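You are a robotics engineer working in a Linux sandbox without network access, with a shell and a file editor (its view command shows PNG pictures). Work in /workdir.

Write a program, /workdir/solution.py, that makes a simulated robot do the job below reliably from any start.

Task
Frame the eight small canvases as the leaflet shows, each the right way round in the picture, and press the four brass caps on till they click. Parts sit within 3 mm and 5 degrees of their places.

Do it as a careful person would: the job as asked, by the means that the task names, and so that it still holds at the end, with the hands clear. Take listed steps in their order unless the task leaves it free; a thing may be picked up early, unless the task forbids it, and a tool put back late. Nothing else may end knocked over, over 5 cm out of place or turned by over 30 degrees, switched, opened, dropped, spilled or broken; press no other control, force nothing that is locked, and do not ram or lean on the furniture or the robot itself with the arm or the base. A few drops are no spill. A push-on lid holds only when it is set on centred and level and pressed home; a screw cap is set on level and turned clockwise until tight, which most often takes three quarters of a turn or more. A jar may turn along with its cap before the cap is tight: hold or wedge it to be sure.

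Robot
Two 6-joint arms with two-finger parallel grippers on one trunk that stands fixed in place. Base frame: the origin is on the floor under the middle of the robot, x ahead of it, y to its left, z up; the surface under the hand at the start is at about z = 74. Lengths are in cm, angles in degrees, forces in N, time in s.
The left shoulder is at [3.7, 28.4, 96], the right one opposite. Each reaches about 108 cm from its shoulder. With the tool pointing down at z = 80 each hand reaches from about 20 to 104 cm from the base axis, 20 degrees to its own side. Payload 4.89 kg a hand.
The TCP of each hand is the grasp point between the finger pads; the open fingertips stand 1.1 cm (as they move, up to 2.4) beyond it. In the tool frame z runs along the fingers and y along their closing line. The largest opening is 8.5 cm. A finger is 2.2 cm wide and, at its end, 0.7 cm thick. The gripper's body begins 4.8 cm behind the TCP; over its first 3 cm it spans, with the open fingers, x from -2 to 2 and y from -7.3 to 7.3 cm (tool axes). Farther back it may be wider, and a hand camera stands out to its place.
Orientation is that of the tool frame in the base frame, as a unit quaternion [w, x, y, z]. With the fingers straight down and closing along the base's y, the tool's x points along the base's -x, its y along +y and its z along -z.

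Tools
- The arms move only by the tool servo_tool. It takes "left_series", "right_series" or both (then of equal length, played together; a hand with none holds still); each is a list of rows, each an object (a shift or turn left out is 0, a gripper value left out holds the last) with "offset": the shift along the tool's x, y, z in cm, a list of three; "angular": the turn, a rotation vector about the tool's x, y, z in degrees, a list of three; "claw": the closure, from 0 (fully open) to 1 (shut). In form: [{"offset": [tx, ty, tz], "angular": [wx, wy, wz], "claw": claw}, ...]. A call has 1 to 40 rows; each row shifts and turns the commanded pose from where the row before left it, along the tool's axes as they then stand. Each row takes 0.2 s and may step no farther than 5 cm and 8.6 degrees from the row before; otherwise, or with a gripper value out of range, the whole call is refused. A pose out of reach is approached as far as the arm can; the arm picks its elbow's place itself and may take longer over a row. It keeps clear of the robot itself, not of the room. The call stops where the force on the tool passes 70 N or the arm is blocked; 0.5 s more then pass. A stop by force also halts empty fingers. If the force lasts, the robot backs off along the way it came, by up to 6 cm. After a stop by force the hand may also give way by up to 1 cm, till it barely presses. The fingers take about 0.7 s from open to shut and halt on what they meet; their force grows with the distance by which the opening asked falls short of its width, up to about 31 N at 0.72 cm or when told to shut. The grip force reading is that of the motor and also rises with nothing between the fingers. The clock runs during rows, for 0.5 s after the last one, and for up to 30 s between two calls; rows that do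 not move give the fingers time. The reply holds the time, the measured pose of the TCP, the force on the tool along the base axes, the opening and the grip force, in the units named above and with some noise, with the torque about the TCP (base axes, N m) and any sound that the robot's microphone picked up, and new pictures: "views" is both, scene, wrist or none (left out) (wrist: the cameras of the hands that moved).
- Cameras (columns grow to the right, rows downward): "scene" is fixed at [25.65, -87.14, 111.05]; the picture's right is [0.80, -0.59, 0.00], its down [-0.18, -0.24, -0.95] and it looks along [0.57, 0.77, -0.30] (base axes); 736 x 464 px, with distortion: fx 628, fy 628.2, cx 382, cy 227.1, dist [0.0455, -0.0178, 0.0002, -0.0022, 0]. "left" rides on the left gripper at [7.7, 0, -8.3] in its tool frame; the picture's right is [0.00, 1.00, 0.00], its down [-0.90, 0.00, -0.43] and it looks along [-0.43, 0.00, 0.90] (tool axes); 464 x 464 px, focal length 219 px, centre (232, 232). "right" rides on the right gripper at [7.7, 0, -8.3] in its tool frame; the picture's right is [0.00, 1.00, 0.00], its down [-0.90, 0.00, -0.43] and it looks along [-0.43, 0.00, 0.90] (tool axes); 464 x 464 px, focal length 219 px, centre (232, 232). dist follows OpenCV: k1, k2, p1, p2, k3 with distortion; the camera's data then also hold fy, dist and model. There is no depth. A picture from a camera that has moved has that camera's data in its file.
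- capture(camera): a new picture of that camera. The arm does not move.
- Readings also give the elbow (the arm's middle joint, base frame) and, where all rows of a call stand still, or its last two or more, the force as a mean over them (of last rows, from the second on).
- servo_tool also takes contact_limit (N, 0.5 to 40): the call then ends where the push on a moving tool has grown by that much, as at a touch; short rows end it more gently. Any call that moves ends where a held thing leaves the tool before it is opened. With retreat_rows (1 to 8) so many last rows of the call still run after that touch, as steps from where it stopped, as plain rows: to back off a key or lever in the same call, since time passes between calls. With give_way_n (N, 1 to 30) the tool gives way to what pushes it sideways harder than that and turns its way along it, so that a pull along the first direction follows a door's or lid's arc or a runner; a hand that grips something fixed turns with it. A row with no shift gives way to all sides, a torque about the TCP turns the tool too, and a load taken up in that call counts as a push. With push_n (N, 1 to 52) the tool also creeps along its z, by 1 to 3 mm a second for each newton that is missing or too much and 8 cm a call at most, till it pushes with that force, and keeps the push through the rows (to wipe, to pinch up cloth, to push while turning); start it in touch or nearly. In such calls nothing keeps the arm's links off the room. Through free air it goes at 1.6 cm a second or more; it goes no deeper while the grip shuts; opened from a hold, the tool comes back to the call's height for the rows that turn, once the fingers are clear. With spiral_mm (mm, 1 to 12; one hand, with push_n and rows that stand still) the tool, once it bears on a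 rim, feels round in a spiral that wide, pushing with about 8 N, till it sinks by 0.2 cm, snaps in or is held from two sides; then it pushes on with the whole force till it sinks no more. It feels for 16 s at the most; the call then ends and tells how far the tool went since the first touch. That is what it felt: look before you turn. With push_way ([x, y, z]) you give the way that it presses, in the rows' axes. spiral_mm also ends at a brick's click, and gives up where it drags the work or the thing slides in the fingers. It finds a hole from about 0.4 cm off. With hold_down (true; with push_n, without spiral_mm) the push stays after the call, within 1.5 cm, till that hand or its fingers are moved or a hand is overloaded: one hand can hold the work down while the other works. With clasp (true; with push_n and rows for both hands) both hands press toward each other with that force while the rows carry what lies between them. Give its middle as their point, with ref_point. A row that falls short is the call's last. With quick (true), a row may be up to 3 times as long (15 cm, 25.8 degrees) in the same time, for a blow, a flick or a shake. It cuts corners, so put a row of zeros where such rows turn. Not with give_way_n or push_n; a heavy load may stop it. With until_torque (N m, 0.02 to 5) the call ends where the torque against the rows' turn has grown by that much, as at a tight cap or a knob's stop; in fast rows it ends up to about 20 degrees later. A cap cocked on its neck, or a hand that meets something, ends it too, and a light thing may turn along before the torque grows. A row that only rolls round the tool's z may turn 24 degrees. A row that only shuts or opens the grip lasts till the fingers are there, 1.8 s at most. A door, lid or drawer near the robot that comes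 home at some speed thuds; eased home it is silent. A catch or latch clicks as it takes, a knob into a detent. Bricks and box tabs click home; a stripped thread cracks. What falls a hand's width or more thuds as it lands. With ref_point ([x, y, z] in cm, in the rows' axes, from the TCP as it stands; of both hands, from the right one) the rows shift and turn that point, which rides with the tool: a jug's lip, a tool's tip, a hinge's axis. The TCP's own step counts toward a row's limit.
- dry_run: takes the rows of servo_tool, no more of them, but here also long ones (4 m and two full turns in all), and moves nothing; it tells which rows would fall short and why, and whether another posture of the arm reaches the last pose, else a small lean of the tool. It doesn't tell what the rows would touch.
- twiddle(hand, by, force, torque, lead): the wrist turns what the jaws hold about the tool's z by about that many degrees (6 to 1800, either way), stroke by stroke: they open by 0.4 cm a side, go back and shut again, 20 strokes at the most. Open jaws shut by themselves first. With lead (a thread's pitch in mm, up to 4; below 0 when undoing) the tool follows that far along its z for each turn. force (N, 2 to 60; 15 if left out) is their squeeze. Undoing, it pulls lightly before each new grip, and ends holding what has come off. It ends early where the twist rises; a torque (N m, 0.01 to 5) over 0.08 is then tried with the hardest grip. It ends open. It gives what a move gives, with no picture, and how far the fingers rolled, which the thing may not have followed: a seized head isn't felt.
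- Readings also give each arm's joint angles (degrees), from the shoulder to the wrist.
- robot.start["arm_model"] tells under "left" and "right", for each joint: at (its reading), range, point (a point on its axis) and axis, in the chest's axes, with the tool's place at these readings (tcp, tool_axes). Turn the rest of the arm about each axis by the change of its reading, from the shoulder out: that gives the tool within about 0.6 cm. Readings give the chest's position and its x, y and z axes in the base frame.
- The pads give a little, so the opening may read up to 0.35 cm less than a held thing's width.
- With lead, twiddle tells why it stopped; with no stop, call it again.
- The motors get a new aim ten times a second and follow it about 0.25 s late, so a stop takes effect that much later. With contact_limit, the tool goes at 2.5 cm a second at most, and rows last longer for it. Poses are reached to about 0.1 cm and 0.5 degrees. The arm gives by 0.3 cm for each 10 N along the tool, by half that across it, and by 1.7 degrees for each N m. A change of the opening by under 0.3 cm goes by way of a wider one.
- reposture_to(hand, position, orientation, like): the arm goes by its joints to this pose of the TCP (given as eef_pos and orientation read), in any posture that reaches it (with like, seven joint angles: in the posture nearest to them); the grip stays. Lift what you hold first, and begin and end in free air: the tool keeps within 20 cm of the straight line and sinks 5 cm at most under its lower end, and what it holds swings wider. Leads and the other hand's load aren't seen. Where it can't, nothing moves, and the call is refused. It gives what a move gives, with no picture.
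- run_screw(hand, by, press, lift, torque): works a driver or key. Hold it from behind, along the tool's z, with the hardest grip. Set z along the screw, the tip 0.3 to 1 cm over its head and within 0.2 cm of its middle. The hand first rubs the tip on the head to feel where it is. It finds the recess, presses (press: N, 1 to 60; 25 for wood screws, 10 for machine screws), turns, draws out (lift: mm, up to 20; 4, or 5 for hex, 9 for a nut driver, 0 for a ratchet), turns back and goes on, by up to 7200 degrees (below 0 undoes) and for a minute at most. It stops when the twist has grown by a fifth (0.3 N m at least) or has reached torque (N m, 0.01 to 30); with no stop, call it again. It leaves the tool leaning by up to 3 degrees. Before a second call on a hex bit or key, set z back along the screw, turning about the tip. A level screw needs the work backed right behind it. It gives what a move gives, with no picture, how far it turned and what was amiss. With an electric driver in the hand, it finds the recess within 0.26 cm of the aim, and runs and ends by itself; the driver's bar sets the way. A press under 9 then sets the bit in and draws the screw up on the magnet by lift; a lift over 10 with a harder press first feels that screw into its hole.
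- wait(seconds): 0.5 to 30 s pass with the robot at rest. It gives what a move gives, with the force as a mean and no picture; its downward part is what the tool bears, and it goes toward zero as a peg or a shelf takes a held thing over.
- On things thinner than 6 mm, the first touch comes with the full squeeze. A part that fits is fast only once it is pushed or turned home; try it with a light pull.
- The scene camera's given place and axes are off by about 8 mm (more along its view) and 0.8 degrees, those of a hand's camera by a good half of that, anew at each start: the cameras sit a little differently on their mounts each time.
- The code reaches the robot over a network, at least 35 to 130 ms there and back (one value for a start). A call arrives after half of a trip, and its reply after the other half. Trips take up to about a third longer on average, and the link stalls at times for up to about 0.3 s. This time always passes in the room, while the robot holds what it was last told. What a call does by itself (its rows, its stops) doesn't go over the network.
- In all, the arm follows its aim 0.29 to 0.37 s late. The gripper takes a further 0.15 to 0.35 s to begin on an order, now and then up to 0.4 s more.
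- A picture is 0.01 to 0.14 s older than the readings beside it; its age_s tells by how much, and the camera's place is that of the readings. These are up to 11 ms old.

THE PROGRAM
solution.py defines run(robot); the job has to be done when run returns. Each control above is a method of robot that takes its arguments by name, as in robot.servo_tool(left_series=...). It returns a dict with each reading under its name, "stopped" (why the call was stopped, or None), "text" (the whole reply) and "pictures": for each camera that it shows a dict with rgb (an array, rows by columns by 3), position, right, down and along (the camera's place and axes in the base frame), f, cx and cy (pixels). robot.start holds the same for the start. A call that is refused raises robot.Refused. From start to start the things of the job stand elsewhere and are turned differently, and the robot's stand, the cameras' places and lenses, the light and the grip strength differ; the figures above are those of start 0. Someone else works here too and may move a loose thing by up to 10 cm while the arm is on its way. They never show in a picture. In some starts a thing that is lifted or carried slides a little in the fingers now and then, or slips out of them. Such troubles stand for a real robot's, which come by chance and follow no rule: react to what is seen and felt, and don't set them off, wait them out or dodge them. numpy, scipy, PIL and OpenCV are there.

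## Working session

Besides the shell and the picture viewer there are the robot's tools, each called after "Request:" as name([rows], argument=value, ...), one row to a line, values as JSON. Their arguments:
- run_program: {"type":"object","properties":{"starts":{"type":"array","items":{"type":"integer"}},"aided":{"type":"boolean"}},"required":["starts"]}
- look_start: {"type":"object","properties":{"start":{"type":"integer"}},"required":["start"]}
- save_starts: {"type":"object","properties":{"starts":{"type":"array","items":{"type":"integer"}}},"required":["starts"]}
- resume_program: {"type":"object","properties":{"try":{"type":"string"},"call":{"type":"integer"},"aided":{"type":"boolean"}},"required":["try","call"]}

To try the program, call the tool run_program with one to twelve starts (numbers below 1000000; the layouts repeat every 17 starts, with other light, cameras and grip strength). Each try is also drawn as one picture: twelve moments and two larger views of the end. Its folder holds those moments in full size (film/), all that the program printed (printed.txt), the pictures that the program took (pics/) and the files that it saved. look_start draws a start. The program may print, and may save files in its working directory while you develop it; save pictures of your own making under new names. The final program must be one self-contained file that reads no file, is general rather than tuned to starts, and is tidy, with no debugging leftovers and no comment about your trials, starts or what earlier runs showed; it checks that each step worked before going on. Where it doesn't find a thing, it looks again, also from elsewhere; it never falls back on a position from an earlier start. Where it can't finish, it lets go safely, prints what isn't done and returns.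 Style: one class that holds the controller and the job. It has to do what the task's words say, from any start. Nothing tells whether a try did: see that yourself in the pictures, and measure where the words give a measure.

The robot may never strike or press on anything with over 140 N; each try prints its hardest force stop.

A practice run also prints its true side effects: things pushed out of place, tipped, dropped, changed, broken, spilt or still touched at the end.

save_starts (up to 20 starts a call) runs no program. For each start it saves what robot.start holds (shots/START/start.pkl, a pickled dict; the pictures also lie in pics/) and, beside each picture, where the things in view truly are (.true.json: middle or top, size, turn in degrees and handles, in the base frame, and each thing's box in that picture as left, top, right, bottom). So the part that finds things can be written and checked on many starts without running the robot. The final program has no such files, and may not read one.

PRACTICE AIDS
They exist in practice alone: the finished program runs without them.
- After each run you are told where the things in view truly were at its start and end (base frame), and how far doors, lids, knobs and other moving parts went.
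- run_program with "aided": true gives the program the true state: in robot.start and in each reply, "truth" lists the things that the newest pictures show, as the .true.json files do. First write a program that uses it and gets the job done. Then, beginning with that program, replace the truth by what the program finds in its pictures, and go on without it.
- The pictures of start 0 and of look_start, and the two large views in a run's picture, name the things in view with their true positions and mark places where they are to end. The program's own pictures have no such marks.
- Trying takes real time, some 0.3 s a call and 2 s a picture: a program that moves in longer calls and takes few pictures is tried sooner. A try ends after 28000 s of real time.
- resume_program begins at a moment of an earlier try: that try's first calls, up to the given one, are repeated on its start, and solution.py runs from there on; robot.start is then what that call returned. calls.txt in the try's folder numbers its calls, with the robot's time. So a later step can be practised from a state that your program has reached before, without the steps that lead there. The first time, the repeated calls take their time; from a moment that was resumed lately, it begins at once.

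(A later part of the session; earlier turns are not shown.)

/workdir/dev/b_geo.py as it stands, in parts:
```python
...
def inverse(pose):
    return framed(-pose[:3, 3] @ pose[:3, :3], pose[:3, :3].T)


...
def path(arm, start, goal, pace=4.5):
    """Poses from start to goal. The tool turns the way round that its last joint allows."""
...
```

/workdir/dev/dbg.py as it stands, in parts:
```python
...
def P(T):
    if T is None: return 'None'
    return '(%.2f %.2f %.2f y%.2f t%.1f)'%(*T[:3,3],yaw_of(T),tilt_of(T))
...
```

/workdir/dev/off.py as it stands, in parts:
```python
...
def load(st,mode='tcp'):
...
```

```bash
cd /workdir && cat dev/dbg.py | head -150; awk '$1>=500 && $1<=640' runs/038_start42/log.txt | cut -c1-190 | head -70
```

```text
"""dev wrapper: logs what the Framer does"""
import os; os.environ['OMP_NUM_THREADS']='1'; os.environ['OPENBLAS_NUM_THREADS']='1'
import sys,pickle,time,traceback,copy
import src
from src import *
def tilt_of(pose): return np.degrees(np.arccos(np.clip(pose[2, 2], -1, 1)))
def P(T):
    if T is None: return 'None'
    return '(%.2f %.2f %.2f y%.2f t%.1f)'%(*T[:3,3],yaw_of(T),tilt_of(T))
def V(v): return '['+' '.join(('%.2f'%x).replace('-0.00','0').replace('0.00','0').replace('0.','.') if abs(x)<10 else '%.1f'%x for x in v)+']'
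class Dbg(Framer):
    def __init__(s,robot):
        s.f=open('log.txt','w',buffering=1); s.n=0; s.nv=0; s.views=[]; s.depth=0; s.t0=time.time()
        super().__init__(robot)
        me=s
        def w(thing,start,*a,**k):
            r=fit_model(thing,start,*a,**k)
            if me.loud and r.seen and not(r.support>.85 and abs(step_between(start,r.pose)[:3]).max()<.08 and abs(step_between(start,r.pose)[3:]).max()<.3): me.log('    fit','brush' if len(a)>4 and a[4] is brush_terms else '',thing.name,'v%d'%a[0][0].id,'r%d'%thing.roll,'sup %.2f'%r.support,'n',r.seen,'d',V(step_between(start,r.pose)))
            return r
        src.fit_model=w
        s.loud=False
    def log(s,*a): print('%4.0f #%d'%(s.reading['t'],s.n),*a,file=s.f)
    def truth(s,part):
        T=[t for t in s.reading.get('truth') or [] if t['name'].split()[0]==part.name.split()[0] or (part.name=='cap' and 'cap' in t['name']) or (part.name=='board' and 'board' in t['name'])]
        if not T or part.pose is None: return ''
        t=min(T,key=lambda t:np.hypot(*(np.array(t['centre'][:2])-part.pose[:2,3]))); return 'TRUE %s z%.1f y%s t%s'%(t['centre'][:2],t['foot_top_z'][0],t['yaw'],t['tilt'])
    def servo(s,hand,poses,gap=None,still=0,**k):
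        s.n+=(len(poses)+still+39)//40
        try: return super().servo(hand,poses,gap,still,**k)
        except RuntimeError as e:
            s.log('  servo raised',e,s.reading['stopped'],'gap',s.gap(hand)); raise
        finally:
            L=s.reading
            extra=[l[:330] for l in L['text'].split('\n') if l and not l.startswith(('t:','left_','right_','chest','left joints','right joints','truth'))]
            err=step_between(poses[-1],s.tool(hand)) if poses else np.zeros(6)
            if ('contact_limit' in k and s.held) or 'push_n' in k or extra or abs(err[:3]).max()>.5 or gap==0 or abs(err[3:]).max()>1:
                s.log('  servo',*['%s%s'%(a[0],b) for a,b in k.items() if a not in('views','push_way')],'left %.2f'%(s.tool(hand)[2,3]-poses[-1][2,3]) if poses else '','err',V(err),'F',V(L.get(hand+'_mean force',L[hand+'_wrist_force'])),'T',V(L[hand+'_torque']),'gap',s.gap(hand),*['TOUCH' if 'as much as' in e else e.replace('the commanded pose is now the measured one','').replace('tool went since the first touch','went').replace('it sank and bears again, or is held from two sides','sank') for e in extra])
    def view(s,hand,pic):
        v=super().view(hand,pic); v.id=s.nv; s.nv+=1
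        d={k:x for k,x in vars(v).items() if k not in('image','clear')}; d.update(rgb=np.array(pic['rgb']),white=s.white[hand],call=s.n,truth=s.reading.get('truth'),things=[(t.name,t.pose,t.place) for t in [s.board]+s.parts],rolls=[t.roll for t in [s.board]+s.parts],held=s.held and (s.parts.index(s.held.part) if False else [i for i,p in enumerate(s.parts) if p is s.held.part][0],s.held.seat,s.held.part.faces))
        os.makedirs('views',exist_ok=True); pickle.dump(d,open('views/%03d.pkl'%v.id,'wb'))
        return v
    def state(s): return {k:v for k,v in vars(s).items() if k in('mount','white','working','held','table','standing','board','parts','aim','arms')}
    def calibrate(s,h):
        r=super().calibrate(h); s.log('calib',h,r,V(step_between(np.eye(4),s.mount[h])),P(s.board.pose),s.truth(s.board)); return r
    def take_stock(s):
        super().take_stock(); s.log('stock; standing',len(s.standing),'missing',[p.name for p in s.parts if p.pose is None]); s.loud=True
        pickle.dump(s.state(),open('stock.pkl','wb'))
    def board_station(s):
        r=super().board_station(); s.log('station',P(s.board.pose),'->',P(r)); return r
    def plan(s,part):
        t=time.time(); r=super().plan(part); s.log('plan',part.name,P(part.pose),r.hand,r.grip.style,'place',P(r.place),'spot',P(r.spot),'%.1fs'%(time.time()-t)); return r
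    def search(s,t,*a):
        s.log('SEARCH',t.name,P(t.pose),s.truth(t)); r=super().search(t,*a); s.log('found',t.name,'roll',t.roll,P(t.pose),s.truth(t)); return r
    def find(s,thing,views,starts,fallen=False):
        s.rank={}; loud,s.loud=s.loud,False
        r=super().find(thing,views,starts,fallen); s.loud=loud
        if fallen: s.log('  rank',thing.name,'v%d'%views[0].id,r,*['%s:%.2f'%kv for kv in sorted(s.rank.items(),key=lambda kv:-kv[1])[:4]])
        return r
    def check(s,thing,start,views,slack=LYING):
        r=super().check(thing,start,views,slack)
        if r and hasattr(s,'rank') and (slack is LYING or r.pose[2,3]>TABLE+.6):
            k='r%d%s%s'%(thing.roll,'/%d'%(round(yaw_of(r.pose)/45)*45%360) if thing.roll==90 else '','^' if r.pose[2,3]>TABLE+.3 else ''); s.rank[k]=max(s.rank.get(k,0),r.support)
        return r
    def grasp(s,part,hand,grip):
        if grip.style=='deep': s.log('RESCUE',part.name,hand,'cost %.1f'%grip.cost,P(part.pose),s.truth(part))
        return super().grasp(part,hand,grip)
    def drag_clear(s,rail):
        t=time.time(); b=rail.pose; r0=s.footing(rail,b,s.cloud(rail))[0]; r=super().drag_clear(rail); s.log('DRAG',rail.name,r,'room %.1f -> %.1f'%(r0,s.footing(rail,rail.pose,s.cloud(rail))[0]),'roll',rail.roll,V(step_between(b,rail.pose)[:2])); return r
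    def let_go(s,*a,**k):
        p=s.held.part; s.log('let go',P(inverse(s.board.pose)@p.pose)); r=super().let_go(*a,**k); s.log('released',p.name,P(p.pose),s.truth(p),'board',P(s.board.pose)); return r
    def attempt(s,name,step,*a):
        s.log('=====',name); pickle.dump(s.state(),open('state_%d.pkl'%s.n,'wb'))
        def st(*a):
            try: step(*a)
            except Exception as e: s.log('TROUBLE',repr(e)); raise
        return super().attempt(name,st,*a)
    def seat_rail(s,tool,entry):
        s.steps=[]; r=super().seat_rail(tool,entry); s.log('  rail',r,' '.join(s.steps)); s.steps=None; return r
    def move(s,hand,goal,*a,**k):
        r=super().move(hand,goal,*a,**k)
        if getattr(s,'steps',None) is not None: s.steps.append('%.2f:%.2f/%.1f'%(s.held.part.pose[2,3]-TABLE-BOARD[2],s.reading[hand+'_torque']@goal[:3,1],s.reading[hand+'_wrist_force'][2]))
        return r
    def gauge(s,v):
        b=s.held.seat; super().gauge(v); d=step_between(b,s.held.seat)
        if abs(d[:3]).max()>.1 or abs(d[3:]).max()>.7: s.log('  GAUGE',V(d),P(s.held.part.pose),s.truth(s.held.part))
def run(robot):
    d=Dbg(robot)
    try:
        import exp; getattr(exp,'go',lambda d:d.work())(d)
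    except Exception: d.log(traceback.format_exc()); print(traceback.format_exc()[-200:])
    d.log('END real %.0fs cpu %.0fs'%(time.time()-d.t0,time.process_time()))
 500 #239     fit  board v77 r0 sup 1.00 n 21 d [-.20 0 0 0 0 -.06]
 505 #242   servo  err [0 0 0 0 0 0] F [-.04 .02 .34] T [0 .02 .03] gap 1.96
 506 #243     fit  short rail v78 r0 sup 1.00 n 99 d [.04 .01 .06 0 .35 .12]
 511 #246     fit  short rail v79 r0 sup 0.98 n 91 d [-.01 0 -.06 0 .44 -.04]
 511 #246     fit  short rail v79 r0 sup 0.98 n 91 d [-.01 0 -.07 0 .51 -.04]
 511 #246     fit brush board v79 r0 sup 0.84 n 92 d [.03 .01 0 0 0 -.07]
 526 #260   servo c5 left 0.56 err [-.05 .05 -.56 0 .22 0] F [.50 .40 1.10] T [.05 .09 .08] gap 1.96 TOUCH
 526 #260   rail True 2.24:0.02/0.0 2.14:0.01/-0.8 1.91:-0.01/-0.9 1.83:0.02/-1.1 1.65:0.05/-0.4 1.27:-0.01/-0.6 1.13:-0.00/0.4 0.97:-0.03/0.4 0.91:-0.04/0.0 0.68:0.02/-0.8
 526 #260 let go (14.50 0.03 1.12 y90.00 t0.0)
 530 #263 released short rail (76.20 -17.87 75.12 y-0.94 t0.0) TRUE [76.2, -17.9] z75.1 y-1.0 t0 board (76.41 -3.37 74.00 y-90.93 t0.0)
 530 #263 ===== short rail
 530 #263 plan short rail (86.10 -50.23 74.00 y7.64 t0.0) right (0, 0, 0) place (-14.45 0.00 1.06 y90.00 t0.0) spot None 0.1s
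 534 #264   servo left 0.53 err [-.02 -.10 -.53 .12 -.11 .07] F [.52 -.73 -.08] T [.01 -.02 .01] gap 2.99
 540 #268   servo  err [0 0 0 0 0 0] F [-.20 .30 .36] T [-.01 -.05 0] gap 2.02
 541 #269     fit  short rail v83 r0 sup 1.00 n 106 d [.03 .01 .04 0 .47 .10]
 549 #272     fit  short rail v84 r0 sup 1.00 n 89 d [-.01 -.01 -.06 0 .78 -.04]
 549 #272     fit  short rail v84 r0 sup 1.00 n 90 d [.02 -.01 -.04 0 1.26 -.04]
 549 #272   GAUGE [-.01 -.01 -.06 0 .78 -.04] (76.29 14.42 80.66 y-0.96 t0.7) TRUE [76.3, 14.4] z80.6 y-1.0 t0
 549 #272     fit brush board v84 r0 sup 0.78 n 118 d [.02 0 0 0 0 -.12]
 552 #275   rail False 2.50:0.29/2.6
 554 #276     fit  short rail v85 r0 sup 1.00 n 88 d [.03 -.01 .13 0 -.94 -.09]
 554 #276     fit  short rail v85 r0 sup 1.00 n 89 d [.04 -.01 .18 0 -1.17 -.09]
 554 #276   GAUGE [.03 -.01 .13 0 -.94 -.09] (76.55 10.93 77.69 y-1.08 t0.3) TRUE [76.5, 11.0] z77.5 y-1.0 t0
 557 #278     fit  short rail v86 r0 sup 1.00 n 100 d [-.01 .01 -.12 0 .97 .07]
 557 #278     fit  short rail v86 r0 sup 1.00 n 101 d [.01 .01 -.12 0 1.57 .07]
 557 #278   GAUGE [-.01 .01 -.12 0 .97 .07] (76.70 14.45 80.69 y-0.96 t0.7) TRUE [76.7, 14.4] z80.6 y-1.0 t0
 557 #278     fit brush board v86 r0 sup 0.79 n 126 d [.03 .05 0 0 0 -.12]
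 561 #281   rail False 2.48:0.31/3.2
 562 #282     fit  short rail v87 r0 sup 0.92 n 89 d [.01 -.01 .12 0 -.69 -.07]
 562 #282     fit  short rail v87 r0 sup 0.92 n 89 d [.02 -.01 .15 0 -.97 -.08]
 562 #282   GAUGE [.01 -.01 .12 0 -.69 -.07] (76.58 11.01 77.64 y-0.97 t0.0) TRUE [76.5, 11.0] z77.5 y-1.0 t0
 566 #284     fit  short rail v88 r0 sup 1.00 n 82 d [-.02 .01 -.14 0 .74 .06]
 566 #284     fit  short rail v88 r0 sup 1.00 n 83 d [-.03 .01 -.16 0 .79 .05]
 566 #284   GAUGE [-.02 .01 -.14 0 .74 .06] (76.60 14.52 80.59 y-0.98 t0.4) TRUE [76.6, 14.5] z80.6 y-1.0 t0
 566 #284     fit brush board v88 r0 sup 0.82 n 122 d [.04 .08 0 0 0 -.10]
 572 #289   rail False 2.28:0.02/-0.2 2.11:0.16/0.8 2.09:0.20/3.7
 573 #290     fit  short rail v89 r0 sup 0.96 n 88 d [.02 -.01 .14 0 -.73 -.09]
 573 #290     fit  short rail v89 r0 sup 0.96 n 88 d [.03 -.01 .18 0 -.91 -.10]
 573 #290   GAUGE [.02 -.01 .14 0 -.73 -.09] (76.58 10.96 77.29 y-1.21 t0.0) TRUE [76.5, 11.0] z77.1 y-1.0 t0
 577 #292     fit  short rail v90 r0 sup 1.00 n 77 d [-.03 .01 -.14 0 .83 .07]
 577 #292     fit  short rail v90 r0 sup 1.00 n 79 d [-.04 .01 -.17 0 .83 .07]
 577 #292   GAUGE [-.03 .01 -.14 0 .83 .07] (76.55 14.57 80.58 y-0.95 t0.9) TRUE [76.5, 14.6] z80.5 y-1.0 t0
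 577 #292     fit brush board v90 r0 sup 0.82 n 120 d [0 .05 0 0 0 -.08]
 583 #297   rail False 2.29:0.04/0.0 2.16:0.11/0.5 2.10:0.33/3.1
 584 #298     fit  short rail v91 r0 sup 1.00 n 88 d [.03 -.01 .13 0 -.73 -.07]
 584 #298     fit  short rail v91 r0 sup 1.00 n 88 d [.04 -.01 .16 0 -.81 -.07]
 584 #298   GAUGE [.03 -.01 .13 0 -.73 -.07] (76.64 11.08 77.28 y-1.13 t0.0) TRUE [76.6, 11.1] z77.1 y-1.0 t0
 588 #300     fit  short rail v92 r0 sup 1.00 n 76 d [-.03 .01 -.13 0 .78 .06]
 588 #300     fit  short rail v92 r0 sup 1.00 n 79 d [-.04 .01 -.16 0 .76 .06]
 588 #300   GAUGE [-.03 .01 -.13 0 .78 .06] (76.41 14.54 80.65 y-0.98 t0.6) TRUE [76.4, 14.5] z80.6 y-1.0 t0
 588 #300     fit brush board v92 r0 sup 0.78 n 122 d [0 .05 0 0 0 -.11]
 593 #304   rail False 2.28:0.07/0.1 2.22:0.26/1.6
 594 #305     fit  short rail v93 r0 sup 0.92 n 90 d [.03 -.01 .13 0 -.84 -.07]
 594 #305     fit  short rail v93 r0 sup 0.92 n 89 d [.04 -.01 .16 0 -1.00 -.07]
 594 #305   GAUGE [.03 -.01 .13 0 -.84 -.07] (76.58 10.93 77.41 y-1.16 t0.4) TRUE [76.5, 10.9] z77.1 y-1.0 t1
 596 #306 TROUBLE RuntimeError('it would not go home')
 596 #306 ===== laying down
 601 #309     fit  short rail v94 r0 sup 0.95 n 110 d [-.04 .03 -.31 0 .96 .15]
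 601 #309     fit  short rail v94 r0 sup 0.94 n 111 d [-.07 .01 -.44 0 1.60 .06]
 601 #309   GAUGE [-.04 .03 -.31 0 .96 .15] (78.11 -26.99 80.58 y0.19 t0.6) TRUE [78.1, -27.0] z80.2 y0.0 t1
 601 #309     fit  board v94 r0 sup 0.90 n 122 d [-.12 .02 0 0 0 -.04]
 605 #310   servo c6 left -0.34 err [-.05 -.03 .34 0 -.04 -.20] F [-.20 1.00 -.50] T [-.01 .05 -.02] gap 2.02
 607 #311   servo c2.5 left 0.71 err [-.01 .04 -.71 0 -.15 -.20] F [.30 .90 1.50] T [.03 .19 -.02] gap 2.02 TOUCH
 607 #311 let go (23.52 2.01 0.12 y91.13 t0.0)
 612 #314 released short rail (78.01 -26.95 74.12 y0.20 t0.0) TRUE [77.9, -27.0] z74.0 y0.0 t0 board (76.38 -3.41 74.00 y-90.92 t0.0)
 612 #314 ===== backing off
 612 #314 ===== short rail
 612 #314 SEARCH short rail (78.00 -27.00 74.00 y0.00 t0.0) TRUE [77.9, -27.0] z74.0 y0.0 t0
 617 #317   rank short rail v96 True r0:1.00
 617 #317 found short rail roll 0 (77.93 -27.01 74.00 y0.11 t0.0) TRUE [77.9, -27.0] z74.0 y0.0 t0
```

```bash
cd /workdir && cat dev/d_ctl.py
```

```text
class Framer:
    """Drives both arms and does the job. A step that fails raises RuntimeError and is tried anew."""

    def __init__(self, robot):
        self.robot = robot
        self.reading = robot.start
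        self.arms = {hand: arm_measures(robot.start, hand) for hand in SIDES}
        self.aim = {hand: self.tool(hand) for hand in SIDES}
        self.mount = {hand: np.eye(4) for hand in SIDES}
        self.white = {}
        self.working = None
        self.held = None
        self.clicked = False
        self.table = np.array([(0, 0, -99.0)])
        self.standing = np.zeros((0, 3))
        self.board = new_board()
        self.parts = ([new_canvas(colour) for colour in LAYING]
                      + [new_rail(name) for name in RAILS for _ in range(2)]
                      + [new_cap() for _ in PINS])

    # ------------------------------------------------------------ moving

    def tool(self, hand):
        w, x, y, z = self.reading[f'{hand}_orientation']
        return framed(self.reading[f'{hand}_eef_pos'], Rotation.from_quat([x, y, z, w]).as_matrix())

    def gap(self, hand):
        return self.reading[f'{hand}_finger_gap']

    def servo(self, hand, poses, gap=None, still=0, **options):
        """Runs the tool through the poses and tells why it was stopped, if it was."""
        steps = [step_between(a, b) for a, b in zip([self.aim[hand]] + poses, poses)]
        rows = [{'offset': step[:3].tolist(), 'angular': step[3:].tolist()} for step in steps]
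        rows += [{} for _ in range(still)]
        if gap is not None:
            rows[0]['claw'] = float(np.clip(1 - gap / OPEN, 0, 1))
        short = False
        for first in range(0, len(rows), 40):
            wanted = {key: value for key, value in options.items()
                      if key != 'views' or first + 40 >= len(rows)}
            self.reading = self.robot.servo_tool(**{f'{hand}_series': rows[first:first + 40]}, **wanted)
            self.clicked |= any(sound in self.reading['text'] for sound in ('snap', 'click'))
            if poses and not self.reading['stopped']:
                error = abs(step_between(poses[:first + 40][-1], self.tool(hand)))
                short = error[:3].max() > 3 or error[3:].max() > 6
            if short or self.reading['stopped']:
                break
        self.follow(hand, poses[-1] if poses else self.aim[hand], np.abs(steps + [np.zeros(6)]).sum(0))
        if self.held:
            self.held.part.pose = self.tool(hand) @ self.held.seat
            if self.gap(hand) < self.held.width - 0.45 or 'left the tool' in (self.reading['stopped'] or ''):
                self.held.part.pose, self.held.part.sure = levelled(self.held.part.pose, TABLE), False
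                self.held = None
                raise RuntimeError('it slipped out of the fingers')
        if short:
            raise RuntimeError('the arm fell short')
        return self.reading['stopped']

    def follow(self, hand, goal, travelled):
        """Keeps track of the commanded pose, from which the next rows count.

        Short moves end with a fresh small error, so their readings correct the belief in part.
        """
        error = step_between(goal, self.tool(hand))
        if self.reading['stopped']:
            self.aim[hand] = self.tool(hand)
        elif np.linalg.norm(self.reading[f'{hand}_wrist_force']) > 3:
            self.aim[hand] = goal
        elif abs(error[:3]).max() > 0.6 or abs(error[3:]).max() > 1.5:
            self.aim[hand] = self.tool(hand)
        else:
            shares = [0.0 if amount < least else 0.35 if amount < 4 else 1.0
                      for amount, least in ((travelled[:3].sum(), 0.1), (travelled[3:].sum(), 0.5))]
            self.aim[hand] = goal @ stepped(error * np.repeat(shares, 3))

    def go(self, hand, goal, pace=4.5, **options):
        return self.servo(hand, path(self.arms[hand], self.aim[hand], goal, pace), **options)

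    def grip(self, hand, gap):
        self.servo(hand, [], gap, still=1)

    def route(self, hand, start, goal, pace=4.5):
        """Poses through free air, nearer to the robot where the straight way won't do."""
        arm, cloud = self.arms[hand], self.cloud(self.held and self.held.part)
        routes = []
        for pull in (0, 4, 8, 14, 22, 32, 44):
            inner = [drawn_in(arm, pose, pull) for pose in (start, goal)]
            stops = [start, *(inner if pull else []), goal]
            poses = [pose for a, b in zip(stops, stops[1:]) for pose in path(arm, a, b, pace)]
            trouble = sum(max(0.3 - posture(arm, pose)[0], 0)
                          + max(1.0 - self.room_for(pose, self.gap(hand), self.gap(hand), cloud), 0)
                          for pose in poses[:-1])
            routes.append((trouble + pull / 100, poses))
            if not trouble:
                break
        return min(routes, key=lambda route: route[0])[1]

    def travel(self, hand, goal, gap=None, look=False):
        self.use(hand)
        return self.arrive(hand, self.route(hand, self.aim[hand], goal), gap, look)

    def arrive(self, hand, poses, gap=None, look=False):
        """Runs through poses that should be free; with look, returns the picture from the last."""
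        options = {'still': 2, 'views': 'wrist'} if look else {}
        if self.servo(hand, poses, gap, **options):
            raise RuntimeError('the arm was stopped on its way')
        return self.view(hand, self.reading['pictures'][hand]) if look else None

    def move(self, hand, goal, gap=None, look=False, pace=3.0):
        return self.arrive(hand, path(self.arms[hand], self.aim[hand], goal, pace), gap, look)

    def use(self, hand):
        """Makes way for this hand by parking the other."""
        if self.working not in (None, hand):
            self.park(self.working)
        self.working = hand

    def rise(self, hand):
        """Draws a low hand back along its fingers, clear of all that lies on the table."""
        arm, lack = self.arms[hand], TABLE + 12 - self.aim[hand][2, 3]
        if lack > 0:
            tool = backed(self.aim[hand], (lack + 1) / -self.aim[hand][2, 2])
            self.move(hand, drawn_in(arm, tool, 1.5 * max(1 - posture(arm, tool)[0], 0)))

    def park(self, hand):
        self.working = hand
        self.rise(hand)
        self.travel(hand, pointing(56, 52 * SIDES[hand], TABLE + 26), None if self.held else OPEN)
        self.working = None

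    # ------------------------------------------------------------ free space

    def others(self, *things):
        """The board and the loose parts besides these things, as far as their poses are known."""
        return [other for other in [self.board] + self.parts
                if other.pose is not None and other.place is None and not any(other is thing for thing in things)]

    def cloud(self, *without):
        """Points on all that stands on the table. The leaflets get a wide berth."""
        berth = corners((-2, -2.5, -2), (2, 2.5, 2))
        return np.concatenate([carried(other.pose, other.skin) for other in self.others(*without)]
                              + [(self.standing[:, None] + berth).reshape(-1, 3)])

    def room_for(self, tool, least, most, cloud):
        """The least distance between the gripper at a pose and the cloud."""
        near = cloud[(abs(cloud - backed(tool, 5)[:3, 3]) < (15, 15, 9.5)).all(1)]
        points = carried(inverse(tool), near)
        points[:, 1] = abs(points[:, 1])
        return distance_to_boxes(points, *gripper_boxes(least, most))

    def table_margin(self, points):
        return margins(self.table, points).min()

    def footing(self, thing, pose, cloud):
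        """A thing's distance, lying at a pose, from the cloud and from the table's edge."""
        low, high = thing.size * (-0.5, -0.5, -99), thing.size * (0.5, 0.5, 99)
        return (distance_to_boxes(carried(inverse(pose), cloud), low[None], high[None]),
                self.table_margin(carried(pose, slab(thing.size))))

    # ------------------------------------------------------------ seeing

    def view(self, hand, picture):
        """A picture, scaled to a white table, with the pose of the camera that took it."""
        rgb = np.float32(picture['rgb'])
        if hand not in self.white:
            colours = rgb[:250].reshape(-1, 3)
            level = colours.min(1)
            self.white[hand] = np.median(colours[level > 0.75 * np.percentile(level, 95)], 0)
        axes = np.array([picture['right'], picture['down'], picture['along']]).T
        axes = Rotation.from_matrix(axes).as_matrix()
        tool = framed(self.tool(hand)[:3, 3], axes @ np.linalg.inv(CAMERA_AXES))
        view = SimpleNamespace(
            hand=hand, image=rgb / self.white[hand], gap=self.gap(hand), tool=tool, table=self.table,
            given=framed(carried(tool, CAMERA), axes), focal=picture['f'],
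            centre=np.array([picture['cx'], picture['cy']]) - 0.5)
        view.pose = view.given @ self.mount[hand]
        view.clear = clear_of_hand(view)
        return view

    def look_from(self, hand, tool):
        return self.travel(hand, tool, None if self.held else OPEN, True)

    def survey(self, hand, x, lean):
        """A row of pictures over one hand's half of the table, from the outside in."""
        return [self.look_from(hand, camera_at(x, SIDES[hand] * y, TABLE + 34, 0, lean))
                for y in (56, 43, 30, 17, 5)]

    def calibrate(self, hand):
        """Finds how the camera really sits on the hand, from pictures of the board from all round."""
        x, y = self.board.pose[:2, 3]
        side, around = SIDES[hand], []
        for yaw, lean, height in ((0, 0, 26), (-65, 10, 21), (-25, -18, 19), (55, -5, 17),
                                  (110, -25, 21), (145, -25, 16)):
            for back in range(2, 20, 3):
                tool = flat(x - back, y + side * back / 2) @ camera_at(0, 0, TABLE + height, side * yaw, lean)
                if posture(self.arms[hand], tool)[0] > 1:
                    around.append(self.look_from(hand, tool))
                    break
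        start, mount = self.board.pose, self.mount[hand]
        slack = np.r_[LYING, 1, 1, 1, 1.5, 1.5, 1.5]
        for reach in (14, 12, 10, 8, 6, 4, 3, 2, 2, 2):
            terms = [edge_terms(view, self.board, [], reach) for view in around]
            drift = np.r_[step_between(start, self.board.pose), step_between(np.eye(4), mount)]
            step, _ = robust_step(*(np.concatenate(values) for values in zip(*terms)), reach, drift, slack)
            self.board.pose, mount = self.board.pose @ stepped(step[:6]), mount @ stepped(step[6:])
            for view in around:
                view.pose = view.given @ mount
        if fit_model(self.board, self.board.pose, around, [], STEADY, [2]).support < 0.85:
            return False
        self.mount[hand] = mount
        return True

    def check(self, thing, start, views, slack=LYING):
        """The fit of a thing near a starting pose, or None if the pictures don't show it there.

        A canvas that has been seen from close by is known by its brushwork, and so is a board
        that carries such canvases. A cap on the frame mirrors the paint, which blurs its outline.
        """
        def distance(view):
            return np.linalg.norm(view.pose[:3, 3] - start[:3, 3])

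        views = sorted(views, key=distance)[:4]
        if thing.kind == 'canvas' and thing.faces:
            fit = fit_model(thing, start, views, [], slack, (12, 10, 6, 3, 2), brush_terms)
            return fit if fit.seen > 20 and fit.support > 0.4 else None
        reach = np.clip(0.8 * views[0].focal / distance(views[0]), 3, 14)
        fit = fit_model(thing, start, views, self.others(thing), slack, np.geomspace(reach, 2, 5).round())
        mirroring = thing.kind == 'cap' and fit.pose[2, 3] > TABLE + 1.5
        if fit.seen < 12 or fit.support < (0.4 if mirroring else 0.6):
            return None
        if mirroring:
            return None if self.paint_shows(thing, fit.pose, views) else fit
        if thing.kind != 'canvas':
            painted = fit_model(thing, fit.pose, views, [], SEATED, (4, 2), brush_terms)
            return None if painted.seen > 20 and painted.support < 0.25 else fit
        best = max(views, key=lambda view: face_seen(view, fit.pose)[1].mean().round(1))
        right, reversed_ = (resemblance(thing, fit.pose @ flat(yaw=turn), best) for turn in (0, 180))
        return fit if right > max(0.45, reversed_ + 0.15) else None

    def paint_shows(self, thing, pose, views):
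        """Whether the brushwork that a thing at this pose would hide is seen all the same."""
        board, model = copy(self.board), copy(thing)
        board.faces = sorted(board.faces, key=lambda face: np.linalg.norm((board.pose @ face[0] - pose)[:2, 3]))[:1]
        model.pose = pose
        whole, rest = (np.concatenate([brush_terms(view, board, others, 2)[1] for view in views])
                       for others in ([], [model]))
        return whole.sum() - rest.sum() > 0.5 * (len(whole) - len(rest)) + 0.1

    def possible(self, thing, pose):
        """Whether a thing can lie at this pose: over the table, not in another thing, not in mid-air."""
        along = np.linspace(-0.35, 0.35, 9) if thing.kind == 'rail' else [0]
        points = carried(pose, [(x, 0, 1 if thing.kind in ('board', 'canvas') else 0.5) for x in along] * thing.size)
        room = np.inf
        for other in self.others(thing):
            stout = (other.high - other.low).min(1) > 0.6
            local = carried(inverse(other.pose), points)
            room = min(room, distance_to_boxes(local, other.low[stout], other.high[stout]))
        if thing.kind == 'cap' and (room < 0.5 or min(room, points[0, 2] - TABLE) > 1.25):
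            return False
        return room > 0.3 and margins(self.table, points).mean() > -3

    def guesses(self, thing, views, window, levels):
        """The possible poses, best first, at which the pictures look most like the thing."""
        scored = [entry for level in levels for entry in sightings(thing, views, window, TABLE + level)]
        poses = [pose for _, pose in sorted(scored, key=lambda entry: -entry[0]) if self.possible(thing, pose)]
        if thing is self.board and thing.pose is not None:
            poses = [pose @ flat(yaw=0 if pose[:3, 0] @ thing.pose[:3, 0] > 0 else 180) for pose in poses]
        return poses[:12]

    def find(self, thing, views, starts, fallen=False):
        """Fits a thing from several starting poses; sets its pose to the best fit, if there is one.

        A thing that may have fallen is also tried tilted, off the table top and on its other sides.
        A rail's twist is left out of its pose, since closing fingers undo it.
        """
        trials = [trial for trial in TRIALS[thing.kind] if fallen or not any(trial[:2])]
        best, best_roll = None, thing.roll
        for start, (roll, twist, x, y, yaw) in product(starts, trials):
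            if best and best.support > 0.85 and (twist or (roll, twist, x, y, yaw) == trials[0]):
                break
            turn_over(thing, roll)
            pose = start @ flat(x, y, 0, yaw) @ twisted(thing, twist)
            fit = self.check(thing, pose, views, FALLEN[thing.kind] if fallen else LYING)
            if fit and fallen and abs(carried(fit.pose, slab(thing.size * (1, 1, 0)))[:, 2] - TABLE).max() < 0.6:
                fit = self.check(thing, levelled(fit.pose, TABLE), views)
            if (fit and fit.spread[:2].max() < 0.12 and self.possible(thing, fit.pose)
                    and (not best or fit.support > best.support)):
                best, best_roll = fit, roll
        turn_over(thing, best_roll)
        if best:
            twist = np.degrees(np.arctan2(*best.pose[2, 1:3])) if thing.kind == 'rail' else 0
            thing.pose, thing.sure = best.pose @ twisted(thing, -twist), True
        return bool(best)

    def look_round(self, thing, guess, levels):
        """Looks for a thing from three sides, at and around a pose."""
        x, y = guess[:2, 3]
        hand = self.working
        if not self.held and (not hand or y * SIDES[hand] < -15):
            hand = 'left' if y > 0 else 'right'
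        height = 27 if thing.kind in ('board', 'rail') else 21
        views = [self.overlook(hand, x + ahead, y + side, height) for ahead, side in ((0, -10), (6, 0), (0, 10))]
        if thing is not self.board and not self.track_board(views[1]):
            self.search(self.board)
        starts = self.guesses(thing, views, ((x - 16, x + 16), (y - 16, y + 16)), levels)
        return self.find(thing, views, starts + [guess], fallen=True)

    def search(self, thing):
        """Looks for a thing round where it last was, then wherever on the table something is like it."""
        levels = LEVELS[:1] if thing is self.board else LEVELS
        if self.working:
            self.rise(self.working)
        if thing.pose is not None and self.look_round(thing, thing.pose, levels):
            return
        visited = []
        for x, lean in SURVEYS:
            views = [view for hand in ([self.working] if self.held else SIDES) for view in self.survey(hand, x, lean)]
            for guess in self.guesses(thing, views, ROOM, levels)[:6]:
                if all(np.linalg.norm((guess - other)[:2, 3]) > 6 for other in visited):
                    visited.append(guess)
                    if self.look_round(thing, guess, levels):
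                        return
        raise RuntimeError('it is nowhere to be seen')

    def overlook(self, hand, x, y, height):
        """A picture of a spot from as nearly above it as the arm can."""
        for back in range(5, 60, 3):
            way = unit(np.array([x, y]) - self.arms[hand].base[:2])
            lean = np.clip(np.degrees(np.arctan2(back, height)) - 15, 0, 30)
            tool = camera_at(*((x, y) - back * way), TABLE + height, np.degrees(np.arctan2(*way[::-1])), lean)
            if posture(self.arms[hand], tool)[0] > 1 and self.room_for(tool, OPEN, OPEN, self.cloud()) > 3:
                break
        return self.look_from(hand, tool)

    def track_board(self, view):
        """Brings the board's pose up to date; False if it isn't where it was.

        Its edges tell the pose best, but the canvases on it are harder to mistake.
        """
        board = self.board
        others = [other for other in self.others(board) if np.linalg.norm((other.pose - view.tool)[:2, 3]) < 32]

        def by_edges(start):
            return fit_model(board, start, [view], others, 2 * STEADY, (5, 4, 3, 2, 2))

        fit = by_edges(board.pose)
        painted = fit_model(board, board.pose, [view], others, 8 * STEADY, (12, 6, 3, 2), brush_terms)
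        if painted.seen > 20:
            if painted.support < 0.25:
                return False
            if fit.support < 0.7 or np.linalg.norm((painted.pose - fit.pose)[:2, 3]) > 0.35:
                fit = by_edges(painted.pose)
        elif fit.seen < 10:
            return True
        elif fit.support < 0.7:
            fit = fit_model(board, board.pose, [view], others, 8 * STEADY, (14, 10, 6, 4, 2, 2))
            if fit.support < 0.5 or fit.spread[:2].max() > 0.04:
                return False
        board.pose = fit.pose
        return True

    def take_stock(self):
        """Surveys the table, calibrates both cameras and finds all the parts.

        Short rails are found before long ones, so that none is taken for the end of a long one.
        """
        for hand in SIDES:
            self.park(hand)
        taken = []
        for x, lean in SURVEYS[:1] + SURVEYS:
            views = [view for hand in SIDES for view in self.survey(hand, x, lean)]
            taken += views
            self.board.pose = next(iter(self.guesses(self.board, views, ROOM, LEVELS[:1])), None)
            if self.board.pose is not None and self.calibrate('right') and self.calibrate('left'):
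                break
        else:
            raise RuntimeError('the board was not found')
        self.board.pose = self.board.pose @ flat(yaw=0 if self.board.pose[0, 1] > 0 else 180)
        for view in taken:
            view.pose = view.given @ self.mount[view.hand]
        self.table = table_outline(taken)
        points = standing_points(views)
        self.standing = points[(abs(carried(inverse(self.board.pose), points)) > (17, 13, 99)).any(1)]
        for view in views:
            view.table = self.table
        for part in sorted(self.parts, key=lambda part: (part.kind == 'cap', part.size[0])):
            self.find(part, views, self.guesses(part, views, ROOM, LEVELS[:1]))
        for part in self.parts:
            if part.pose is None:
                self.attempt(part.name, self.search, part)
```

```bash
cd /workdir/dev && cat > /tmp/q.py <<'EOF'
import sys,pickle,numpy as np
sys.path.insert(0,'/workdir/dev')
from dbg import *
d=sys.argv[1]
for i in range(int(sys.argv[2]),int(sys.argv[3])):
    v=pickle.load(open(f'/workdir/runs/{d}/views/{i:03d}.pkl','rb'))
    b=v['things'][0][1]
    tb=[t for t in v['truth'] or [] if 'board' in t['name']]
    s=''
    if v['held']:
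        p=v['tool']@v['held'][1]; s=v['things'][1+v['held'][0]][0]+' '+P(inverse(b)@p)+' tool '+P(v['tool'])
    print(i,v['call'],v['hand'],P(b),tb and (tb[0]['centre'],tb[0]['yaw']),s)
EOF
python /tmp/q.py 038_start42 76 104; grep -h "rail False\|rail True" ../runs/038_start*/log.txt | awk '{print $3,$4}' | sort | uniq -c; grep -c "rail False" ../runs/038_start*/log.txt; sed -n '/^def new_rail/,/^def new_cap/p' b_geo.py c_vis.py
```

```text
76 238 right (76.40 -3.40 74.00 y-90.96 t0.0) ([76.4, -3.4, 76.2], -91.0) 
77 239 right (76.40 -3.40 74.00 y-90.96 t0.0) ([76.4, -3.4, 76.2], -91.0) 
78 243 right (76.40 -3.40 74.00 y-90.96 t0.0) ([76.4, -3.4, 76.2], -91.0) short rail (30.63 2.21 -0.00 y98.16 t0.0) tool (77.00 -34.20 77.42 y33.63 t179.9)
79 246 right (76.40 -3.40 74.00 y-90.96 t0.0) ([76.4, -3.4, 76.2], -91.0) short rail (18.02 0.05 6.88 y89.87 t0.2) tool (75.02 -21.39 84.25 y-153.71 t179.7)
80 263 right (76.41 -3.37 74.00 y-90.93 t0.0) ([76.4, -3.4, 76.2], -91.0) 
81 264 right (76.40 -3.37 74.00 y-90.91 t0.0) ([76.4, -3.4, 76.2], -91.0) 
82 265 right (76.40 -3.37 74.00 y-90.91 t0.0) ([76.4, -3.4, 76.2], -91.0) 
83 269 right (76.40 -3.37 74.00 y-90.91 t0.0) ([76.4, -3.4, 76.2], -91.0) short rail (46.81 10.49 -0.00 y98.42 t0.1) tool (85.18 -50.45 77.53 y-148.45 t179.9)
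84 272 right (76.40 -3.37 74.00 y-90.91 t0.0) ([76.4, -3.4, 76.2], -91.0) short rail (-17.79 -0.38 6.72 y89.99 t0.1) tool (75.30 14.45 84.19 y-111.44 t179.7)
85 276 right (76.35 -3.37 74.00 y-90.89 t0.0) ([76.4, -3.4, 76.2], -91.0) short rail (-14.31 -0.06 3.56 y89.90 t0.4) tool (75.52 10.96 81.08 y-44.43 t179.6)
86 278 right (76.35 -3.37 74.00 y-90.89 t0.0) ([76.4, -3.4, 76.2], -91.0) short rail (-17.82 0.08 6.82 y89.87 t0.0) tool (75.70 14.48 84.21 y-129.52 t179.7)
87 282 right (76.33 -3.36 74.00 y-90.92 t0.0) ([76.4, -3.4, 76.2], -91.0) short rail (-14.38 0.00 3.53 y90.02 t0.5) tool (75.55 11.05 81.04 y-99.82 t179.6)
88 284 right (76.33 -3.36 74.00 y-90.92 t0.0) ([76.4, -3.4, 76.2], -91.0) short rail (-17.87 0.01 6.72 y89.88 t0.0) tool (75.60 14.52 84.12 y43.46 t179.7)
89 290 right (76.36 -3.39 74.00 y-90.92 t0.0) ([76.4, -3.4, 76.2], -91.0) short rail (-14.37 -0.03 3.15 y89.79 t0.0) tool (75.55 10.99 80.68 y-17.62 t179.6)
90 292 right (76.36 -3.39 74.00 y-90.92 t0.0) ([76.4, -3.4, 76.2], -91.0) short rail (-17.96 -0.06 6.72 y89.90 t0.0) tool (75.57 14.60 84.12 y-179.04 t179.8)
91 298 right (76.37 -3.40 74.00 y-90.90 t0.0) ([76.4, -3.4, 76.2], -91.0) short rail (-14.49 0.02 3.15 y89.84 t0.0) tool (75.60 11.11 80.68 y-21.18 t179.4)
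92 300 right (76.37 -3.40 74.00 y-90.90 t0.0) ([76.4, -3.4, 76.2], -91.0) short rail (-17.92 -0.21 6.77 y89.87 t0.0) tool (75.42 14.56 84.18 y-101.93 t179.7)
93 305 right (76.38 -3.41 74.00 y-90.92 t0.0) ([76.4, -3.4, 76.2], -91.0) short rail (-14.34 -0.06 3.28 y89.84 t0.0) tool (75.51 10.95 80.80 y-0.47 t179.0)
94 309 right (76.38 -3.41 74.00 y-90.92 t0.0) ([76.4, -3.4, 76.2], -91.0) short rail (23.58 2.15 6.88 y90.97 t0.0) tool (77.13 -27.02 84.29 y37.49 t179.8)
95 314 right (76.38 -3.41 74.00 y-90.92 t0.0) ([76.4, -3.4, 76.2], -91.0) 
96 315 right (76.38 -3.41 74.00 y-90.92 t0.0) ([76.4, -3.4, 76.2], -91.0) 
97 316 right (76.38 -3.41 74.00 y-90.92 t0.0) ([76.4, -3.4, 76.2], -91.0) 
98 317 right (76.38 -3.41 74.00 y-90.92 t0.0) ([76.4, -3.4, 76.2], -91.0) 
99 318 right (76.43 -3.35 74.00 y-90.96 t0.0) ([76.4, -3.4, 76.2], -91.0) 
100 319 right (76.43 -3.35 74.00 y-90.96 t0.0) ([76.4, -3.4, 76.2], -91.0) 
101 323 right (76.43 -3.35 74.00 y-90.96 t0.0) ([76.4, -3.4, 76.2], -91.0) short rail (23.66 1.91 -0.00 y91.08 t0.4) tool (76.94 -27.01 77.52 y-164.09 t179.6)
102 326 right (76.43 -3.35 74.00 y-90.96 t0.0) ([76.4, -3.4, 76.2], -91.0) short rail (-17.91 -0.03 6.93 y89.99 t0.0) tool (75.66 14.58 84.39 y-54.97 t179.8)
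103 343 right (76.38 -3.37 74.00 y-90.82 t0.0) ([76.4, -3.4, 76.2], -91.0) 
      1 DRAG short
     16 rail False
     48 rail True
../runs/038_start18/log.txt:1
../runs/038_start27/log.txt:1
../runs/038_start31/log.txt:5
../runs/038_start33/log.txt:0
../runs/038_start42/log.txt:5
../runs/038_start45/log.txt:0
../runs/038_start56/log.txt:0
../runs/038_start60/log.txt:1
../runs/038_start63/log.txt:1
../runs/038_start68/log.txt:2
../runs/038_start69/log.txt:0
../runs/038_start70/log.txt:1
def new_rail(name):
    """A long rail has its half laps below, a short one above."""
    length, width, height = RAILS[name]
    lap = 0 if name == 'long rail' else height / 2
    solids = [(slab((length, width, height / 2), z=lap), 'rail'),
              (slab((length - 2 * LAP, width, height / 2), z=height / 2 - lap), 'rail')]
    holes = [(end * (length - width) / 2, lap + (1 + facing) * height / 4, facing)
             for end, facing in product((-1, 1), repeat=2)]
    return new_thing(name, 'rail', RAILS[name], solids, holes)


def new_cap():
```

```bash
cd /workdir && grep "rail False\|rail True\|plan .* rail\|TROUBLE\|calib" runs/038_start31/log.txt | cut -c1-200;  grep "rail False\|rail True\|plan .* rail\|TROUBLE\|calib" runs/038_start42/log.txt | cut -c1-200
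```

```text
  44 #19 calib right True [-.42 .36 -.18 -.25 .21 .02] (82.52 -5.92 74.00 y75.44 t0.0) TRUE [82.5, -5.9] z74.0 y-104.0 t0
  69 #27 calib left True [1.11 .27 .52 -.02 .44 .30] (82.52 -5.95 74.00 y75.49 t0.0) TRUE [82.5, -5.9] z74.0 y-104.0 t0
 420 #199 plan long rail (79.72 -31.71 74.00 y-0.62 t0.0) right (0, 0, 0) place (0.00 -10.55 1.06 y0.00 t0.0) spot None 0.2s
 451 #218   rail True 3.46:0.06/-1.1 3.31:0.04/-1.7 3.21:0.07/-0.6 3.08:0.04/-0.9 2.82:0.04/-1.0
 455 #221 plan long rail (87.04 -27.78 74.00 y0.18 t0.0) right (0, 0, 0) place (0.00 10.55 1.06 y0.00 t0.0) spot None 0.1s
 491 #245   rail True 3.47:0.05/-0.6 3.25:0.03/-1.1 3.22:-0.12/-0.6 2.93:0.02/-1.1 2.92:0.04/0.4
 496 #248 plan short rail (75.37 -39.52 74.00 y4.70 t0.0) right (0, 0, 0) place (14.45 0.00 1.06 y90.00 t0.0) spot None 0.2s
 517 #262   rail False 2.26:0.03/-0.8 2.11:0.00/-0.1 2.06:0.18/0.7
 526 #268   rail False 2.45:0.19/2.1
 545 #285   rail True 2.22:0.03/-1.1 2.14:0.13/1.3 2.02:-0.01/-0.3 1.87:0.02/-0.7 1.78:-0.05/0.4 1.28:0.02/0.1 1.15:-0.04/0.8 0.96:-0.07/1.6 0.64:-0.00/-0.5 0.65:0.03/0.4
 549 #288 plan short rail (81.89 -51.29 74.00 y12.22 t0.0) right (0, 0, 0) place (-14.45 0.00 1.06 y90.00 t0.0) spot None 0.1s
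 578 #307   rail False 2.33:0.05/-1.2 2.18:0.11/1.2 2.09:0.17/3.1
 587 #314   rail False 2.33:0.00/0.2 2.12:0.14/1.1
 596 #321   rail False 2.24:-0.01/-0.8 2.19:0.18/0.8
 620 #343   rail True 2.24:0.03/-1.7 2.15:0.01/0.2 1.99:0.00/0.1 1.80:-0.09/0.4 1.76:-0.14/1.3 1.29:0.03/1.2 1.13:0.00/1.2 0.95:0.03/0.6 0.76:-0.19/0.6 1.26:-0.13/-0.3 1.10:0.00/1.1 1.05:0.01/2.6 0.87
  45 #19 calib right True [.37 .24 .39 -.39 .14 .14] (83.34 -2.25 74.00 y85.51 t0.0) TRUE [83.3, -2.2] z74.0 y-94.0 t0
  70 #27 calib left True [.38 -.21 -.24 .05 .05 .27] (83.34 -2.27 74.00 y85.49 t0.0) TRUE [83.3, -2.2] z74.0 y-94.0 t0
 201 #81 TROUBLE RuntimeError('it slipped out of the fingers')
 413 #188 plan long rail (81.11 -27.07 74.00 y-0.44 t0.0) right (0, 0, 0) place (0.00 -10.55 1.06 y0.00 t0.0) spot None 0.2s
 454 #213   rail True 3.57:0.04/-1.5 3.38:-0.10/0.3 3.10:0.02/-0.6 3.02:-0.03/-0.3 2.86:-0.12/0.5
 458 #216 plan long rail (82.01 -21.51 74.00 y1.00 t0.0) right (0, 6, 0) place (0.00 10.55 1.06 y0.00 t0.0) spot None 0.1s
 490 #234   rail True 3.47:0.06/-0.7 3.32:0.06/-0.9 3.21:-0.02/0.2 2.96:0.01/-0.9 2.76:0.00/0.3
 494 #237 plan short rail (78.09 -34.04 74.00 y7.17 t0.0) right (0, 0, 0) place (14.45 0.00 1.06 y90.00 t0.0) spot None 0.2s
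 526 #260   rail True 2.24:0.02/0.0 2.14:0.01/-0.8 1.91:-0.01/-0.9 1.83:0.02/-1.1 1.65:0.05/-0.4 1.27:-0.01/-0.6 1.13:-0.00/0.4 0.97:-0.03/0.4 0.91:-0.04/0.0 0.68:0.02/-0.8
 530 #263 plan short rail (86.10 -50.23 74.00 y7.64 t0.0) right (0, 0, 0) place (-14.45 0.00 1.06 y90.00 t0.0) spot None 0.1s
 552 #275   rail False 2.50:0.29/2.6
 561 #281   rail False 2.48:0.31/3.2
 572 #289   rail False 2.28:0.02/-0.2 2.11:0.16/0.8 2.09:0.20/3.7
 583 #297   rail False 2.29:0.04/0.0 2.16:0.11/0.5 2.10:0.33/3.1
 593 #304   rail False 2.28:0.07/0.1 2.22:0.26/1.6
 596 #306 TROUBLE RuntimeError('it would not go home')
 617 #317 plan short rail (77.93 -27.01 74.00 y0.11 t0.0) right (0, 0, 0) place (-14.45 0.00 1.06 y90.00 t0.0) spot None 0.1s
 651 #340   rail True 2.27:0.01/-2.0 2.15:0.03/0.5 1.92:-0.06/0.1 1.92:0.00/-0.8 1.69:-0.06/0.4 1.37:-0.01/1.4 1.19:0.03/0.9 0.96:-0.04/-0.1 0.91:0.03/0.5 0.76:-0.00/0.8
```

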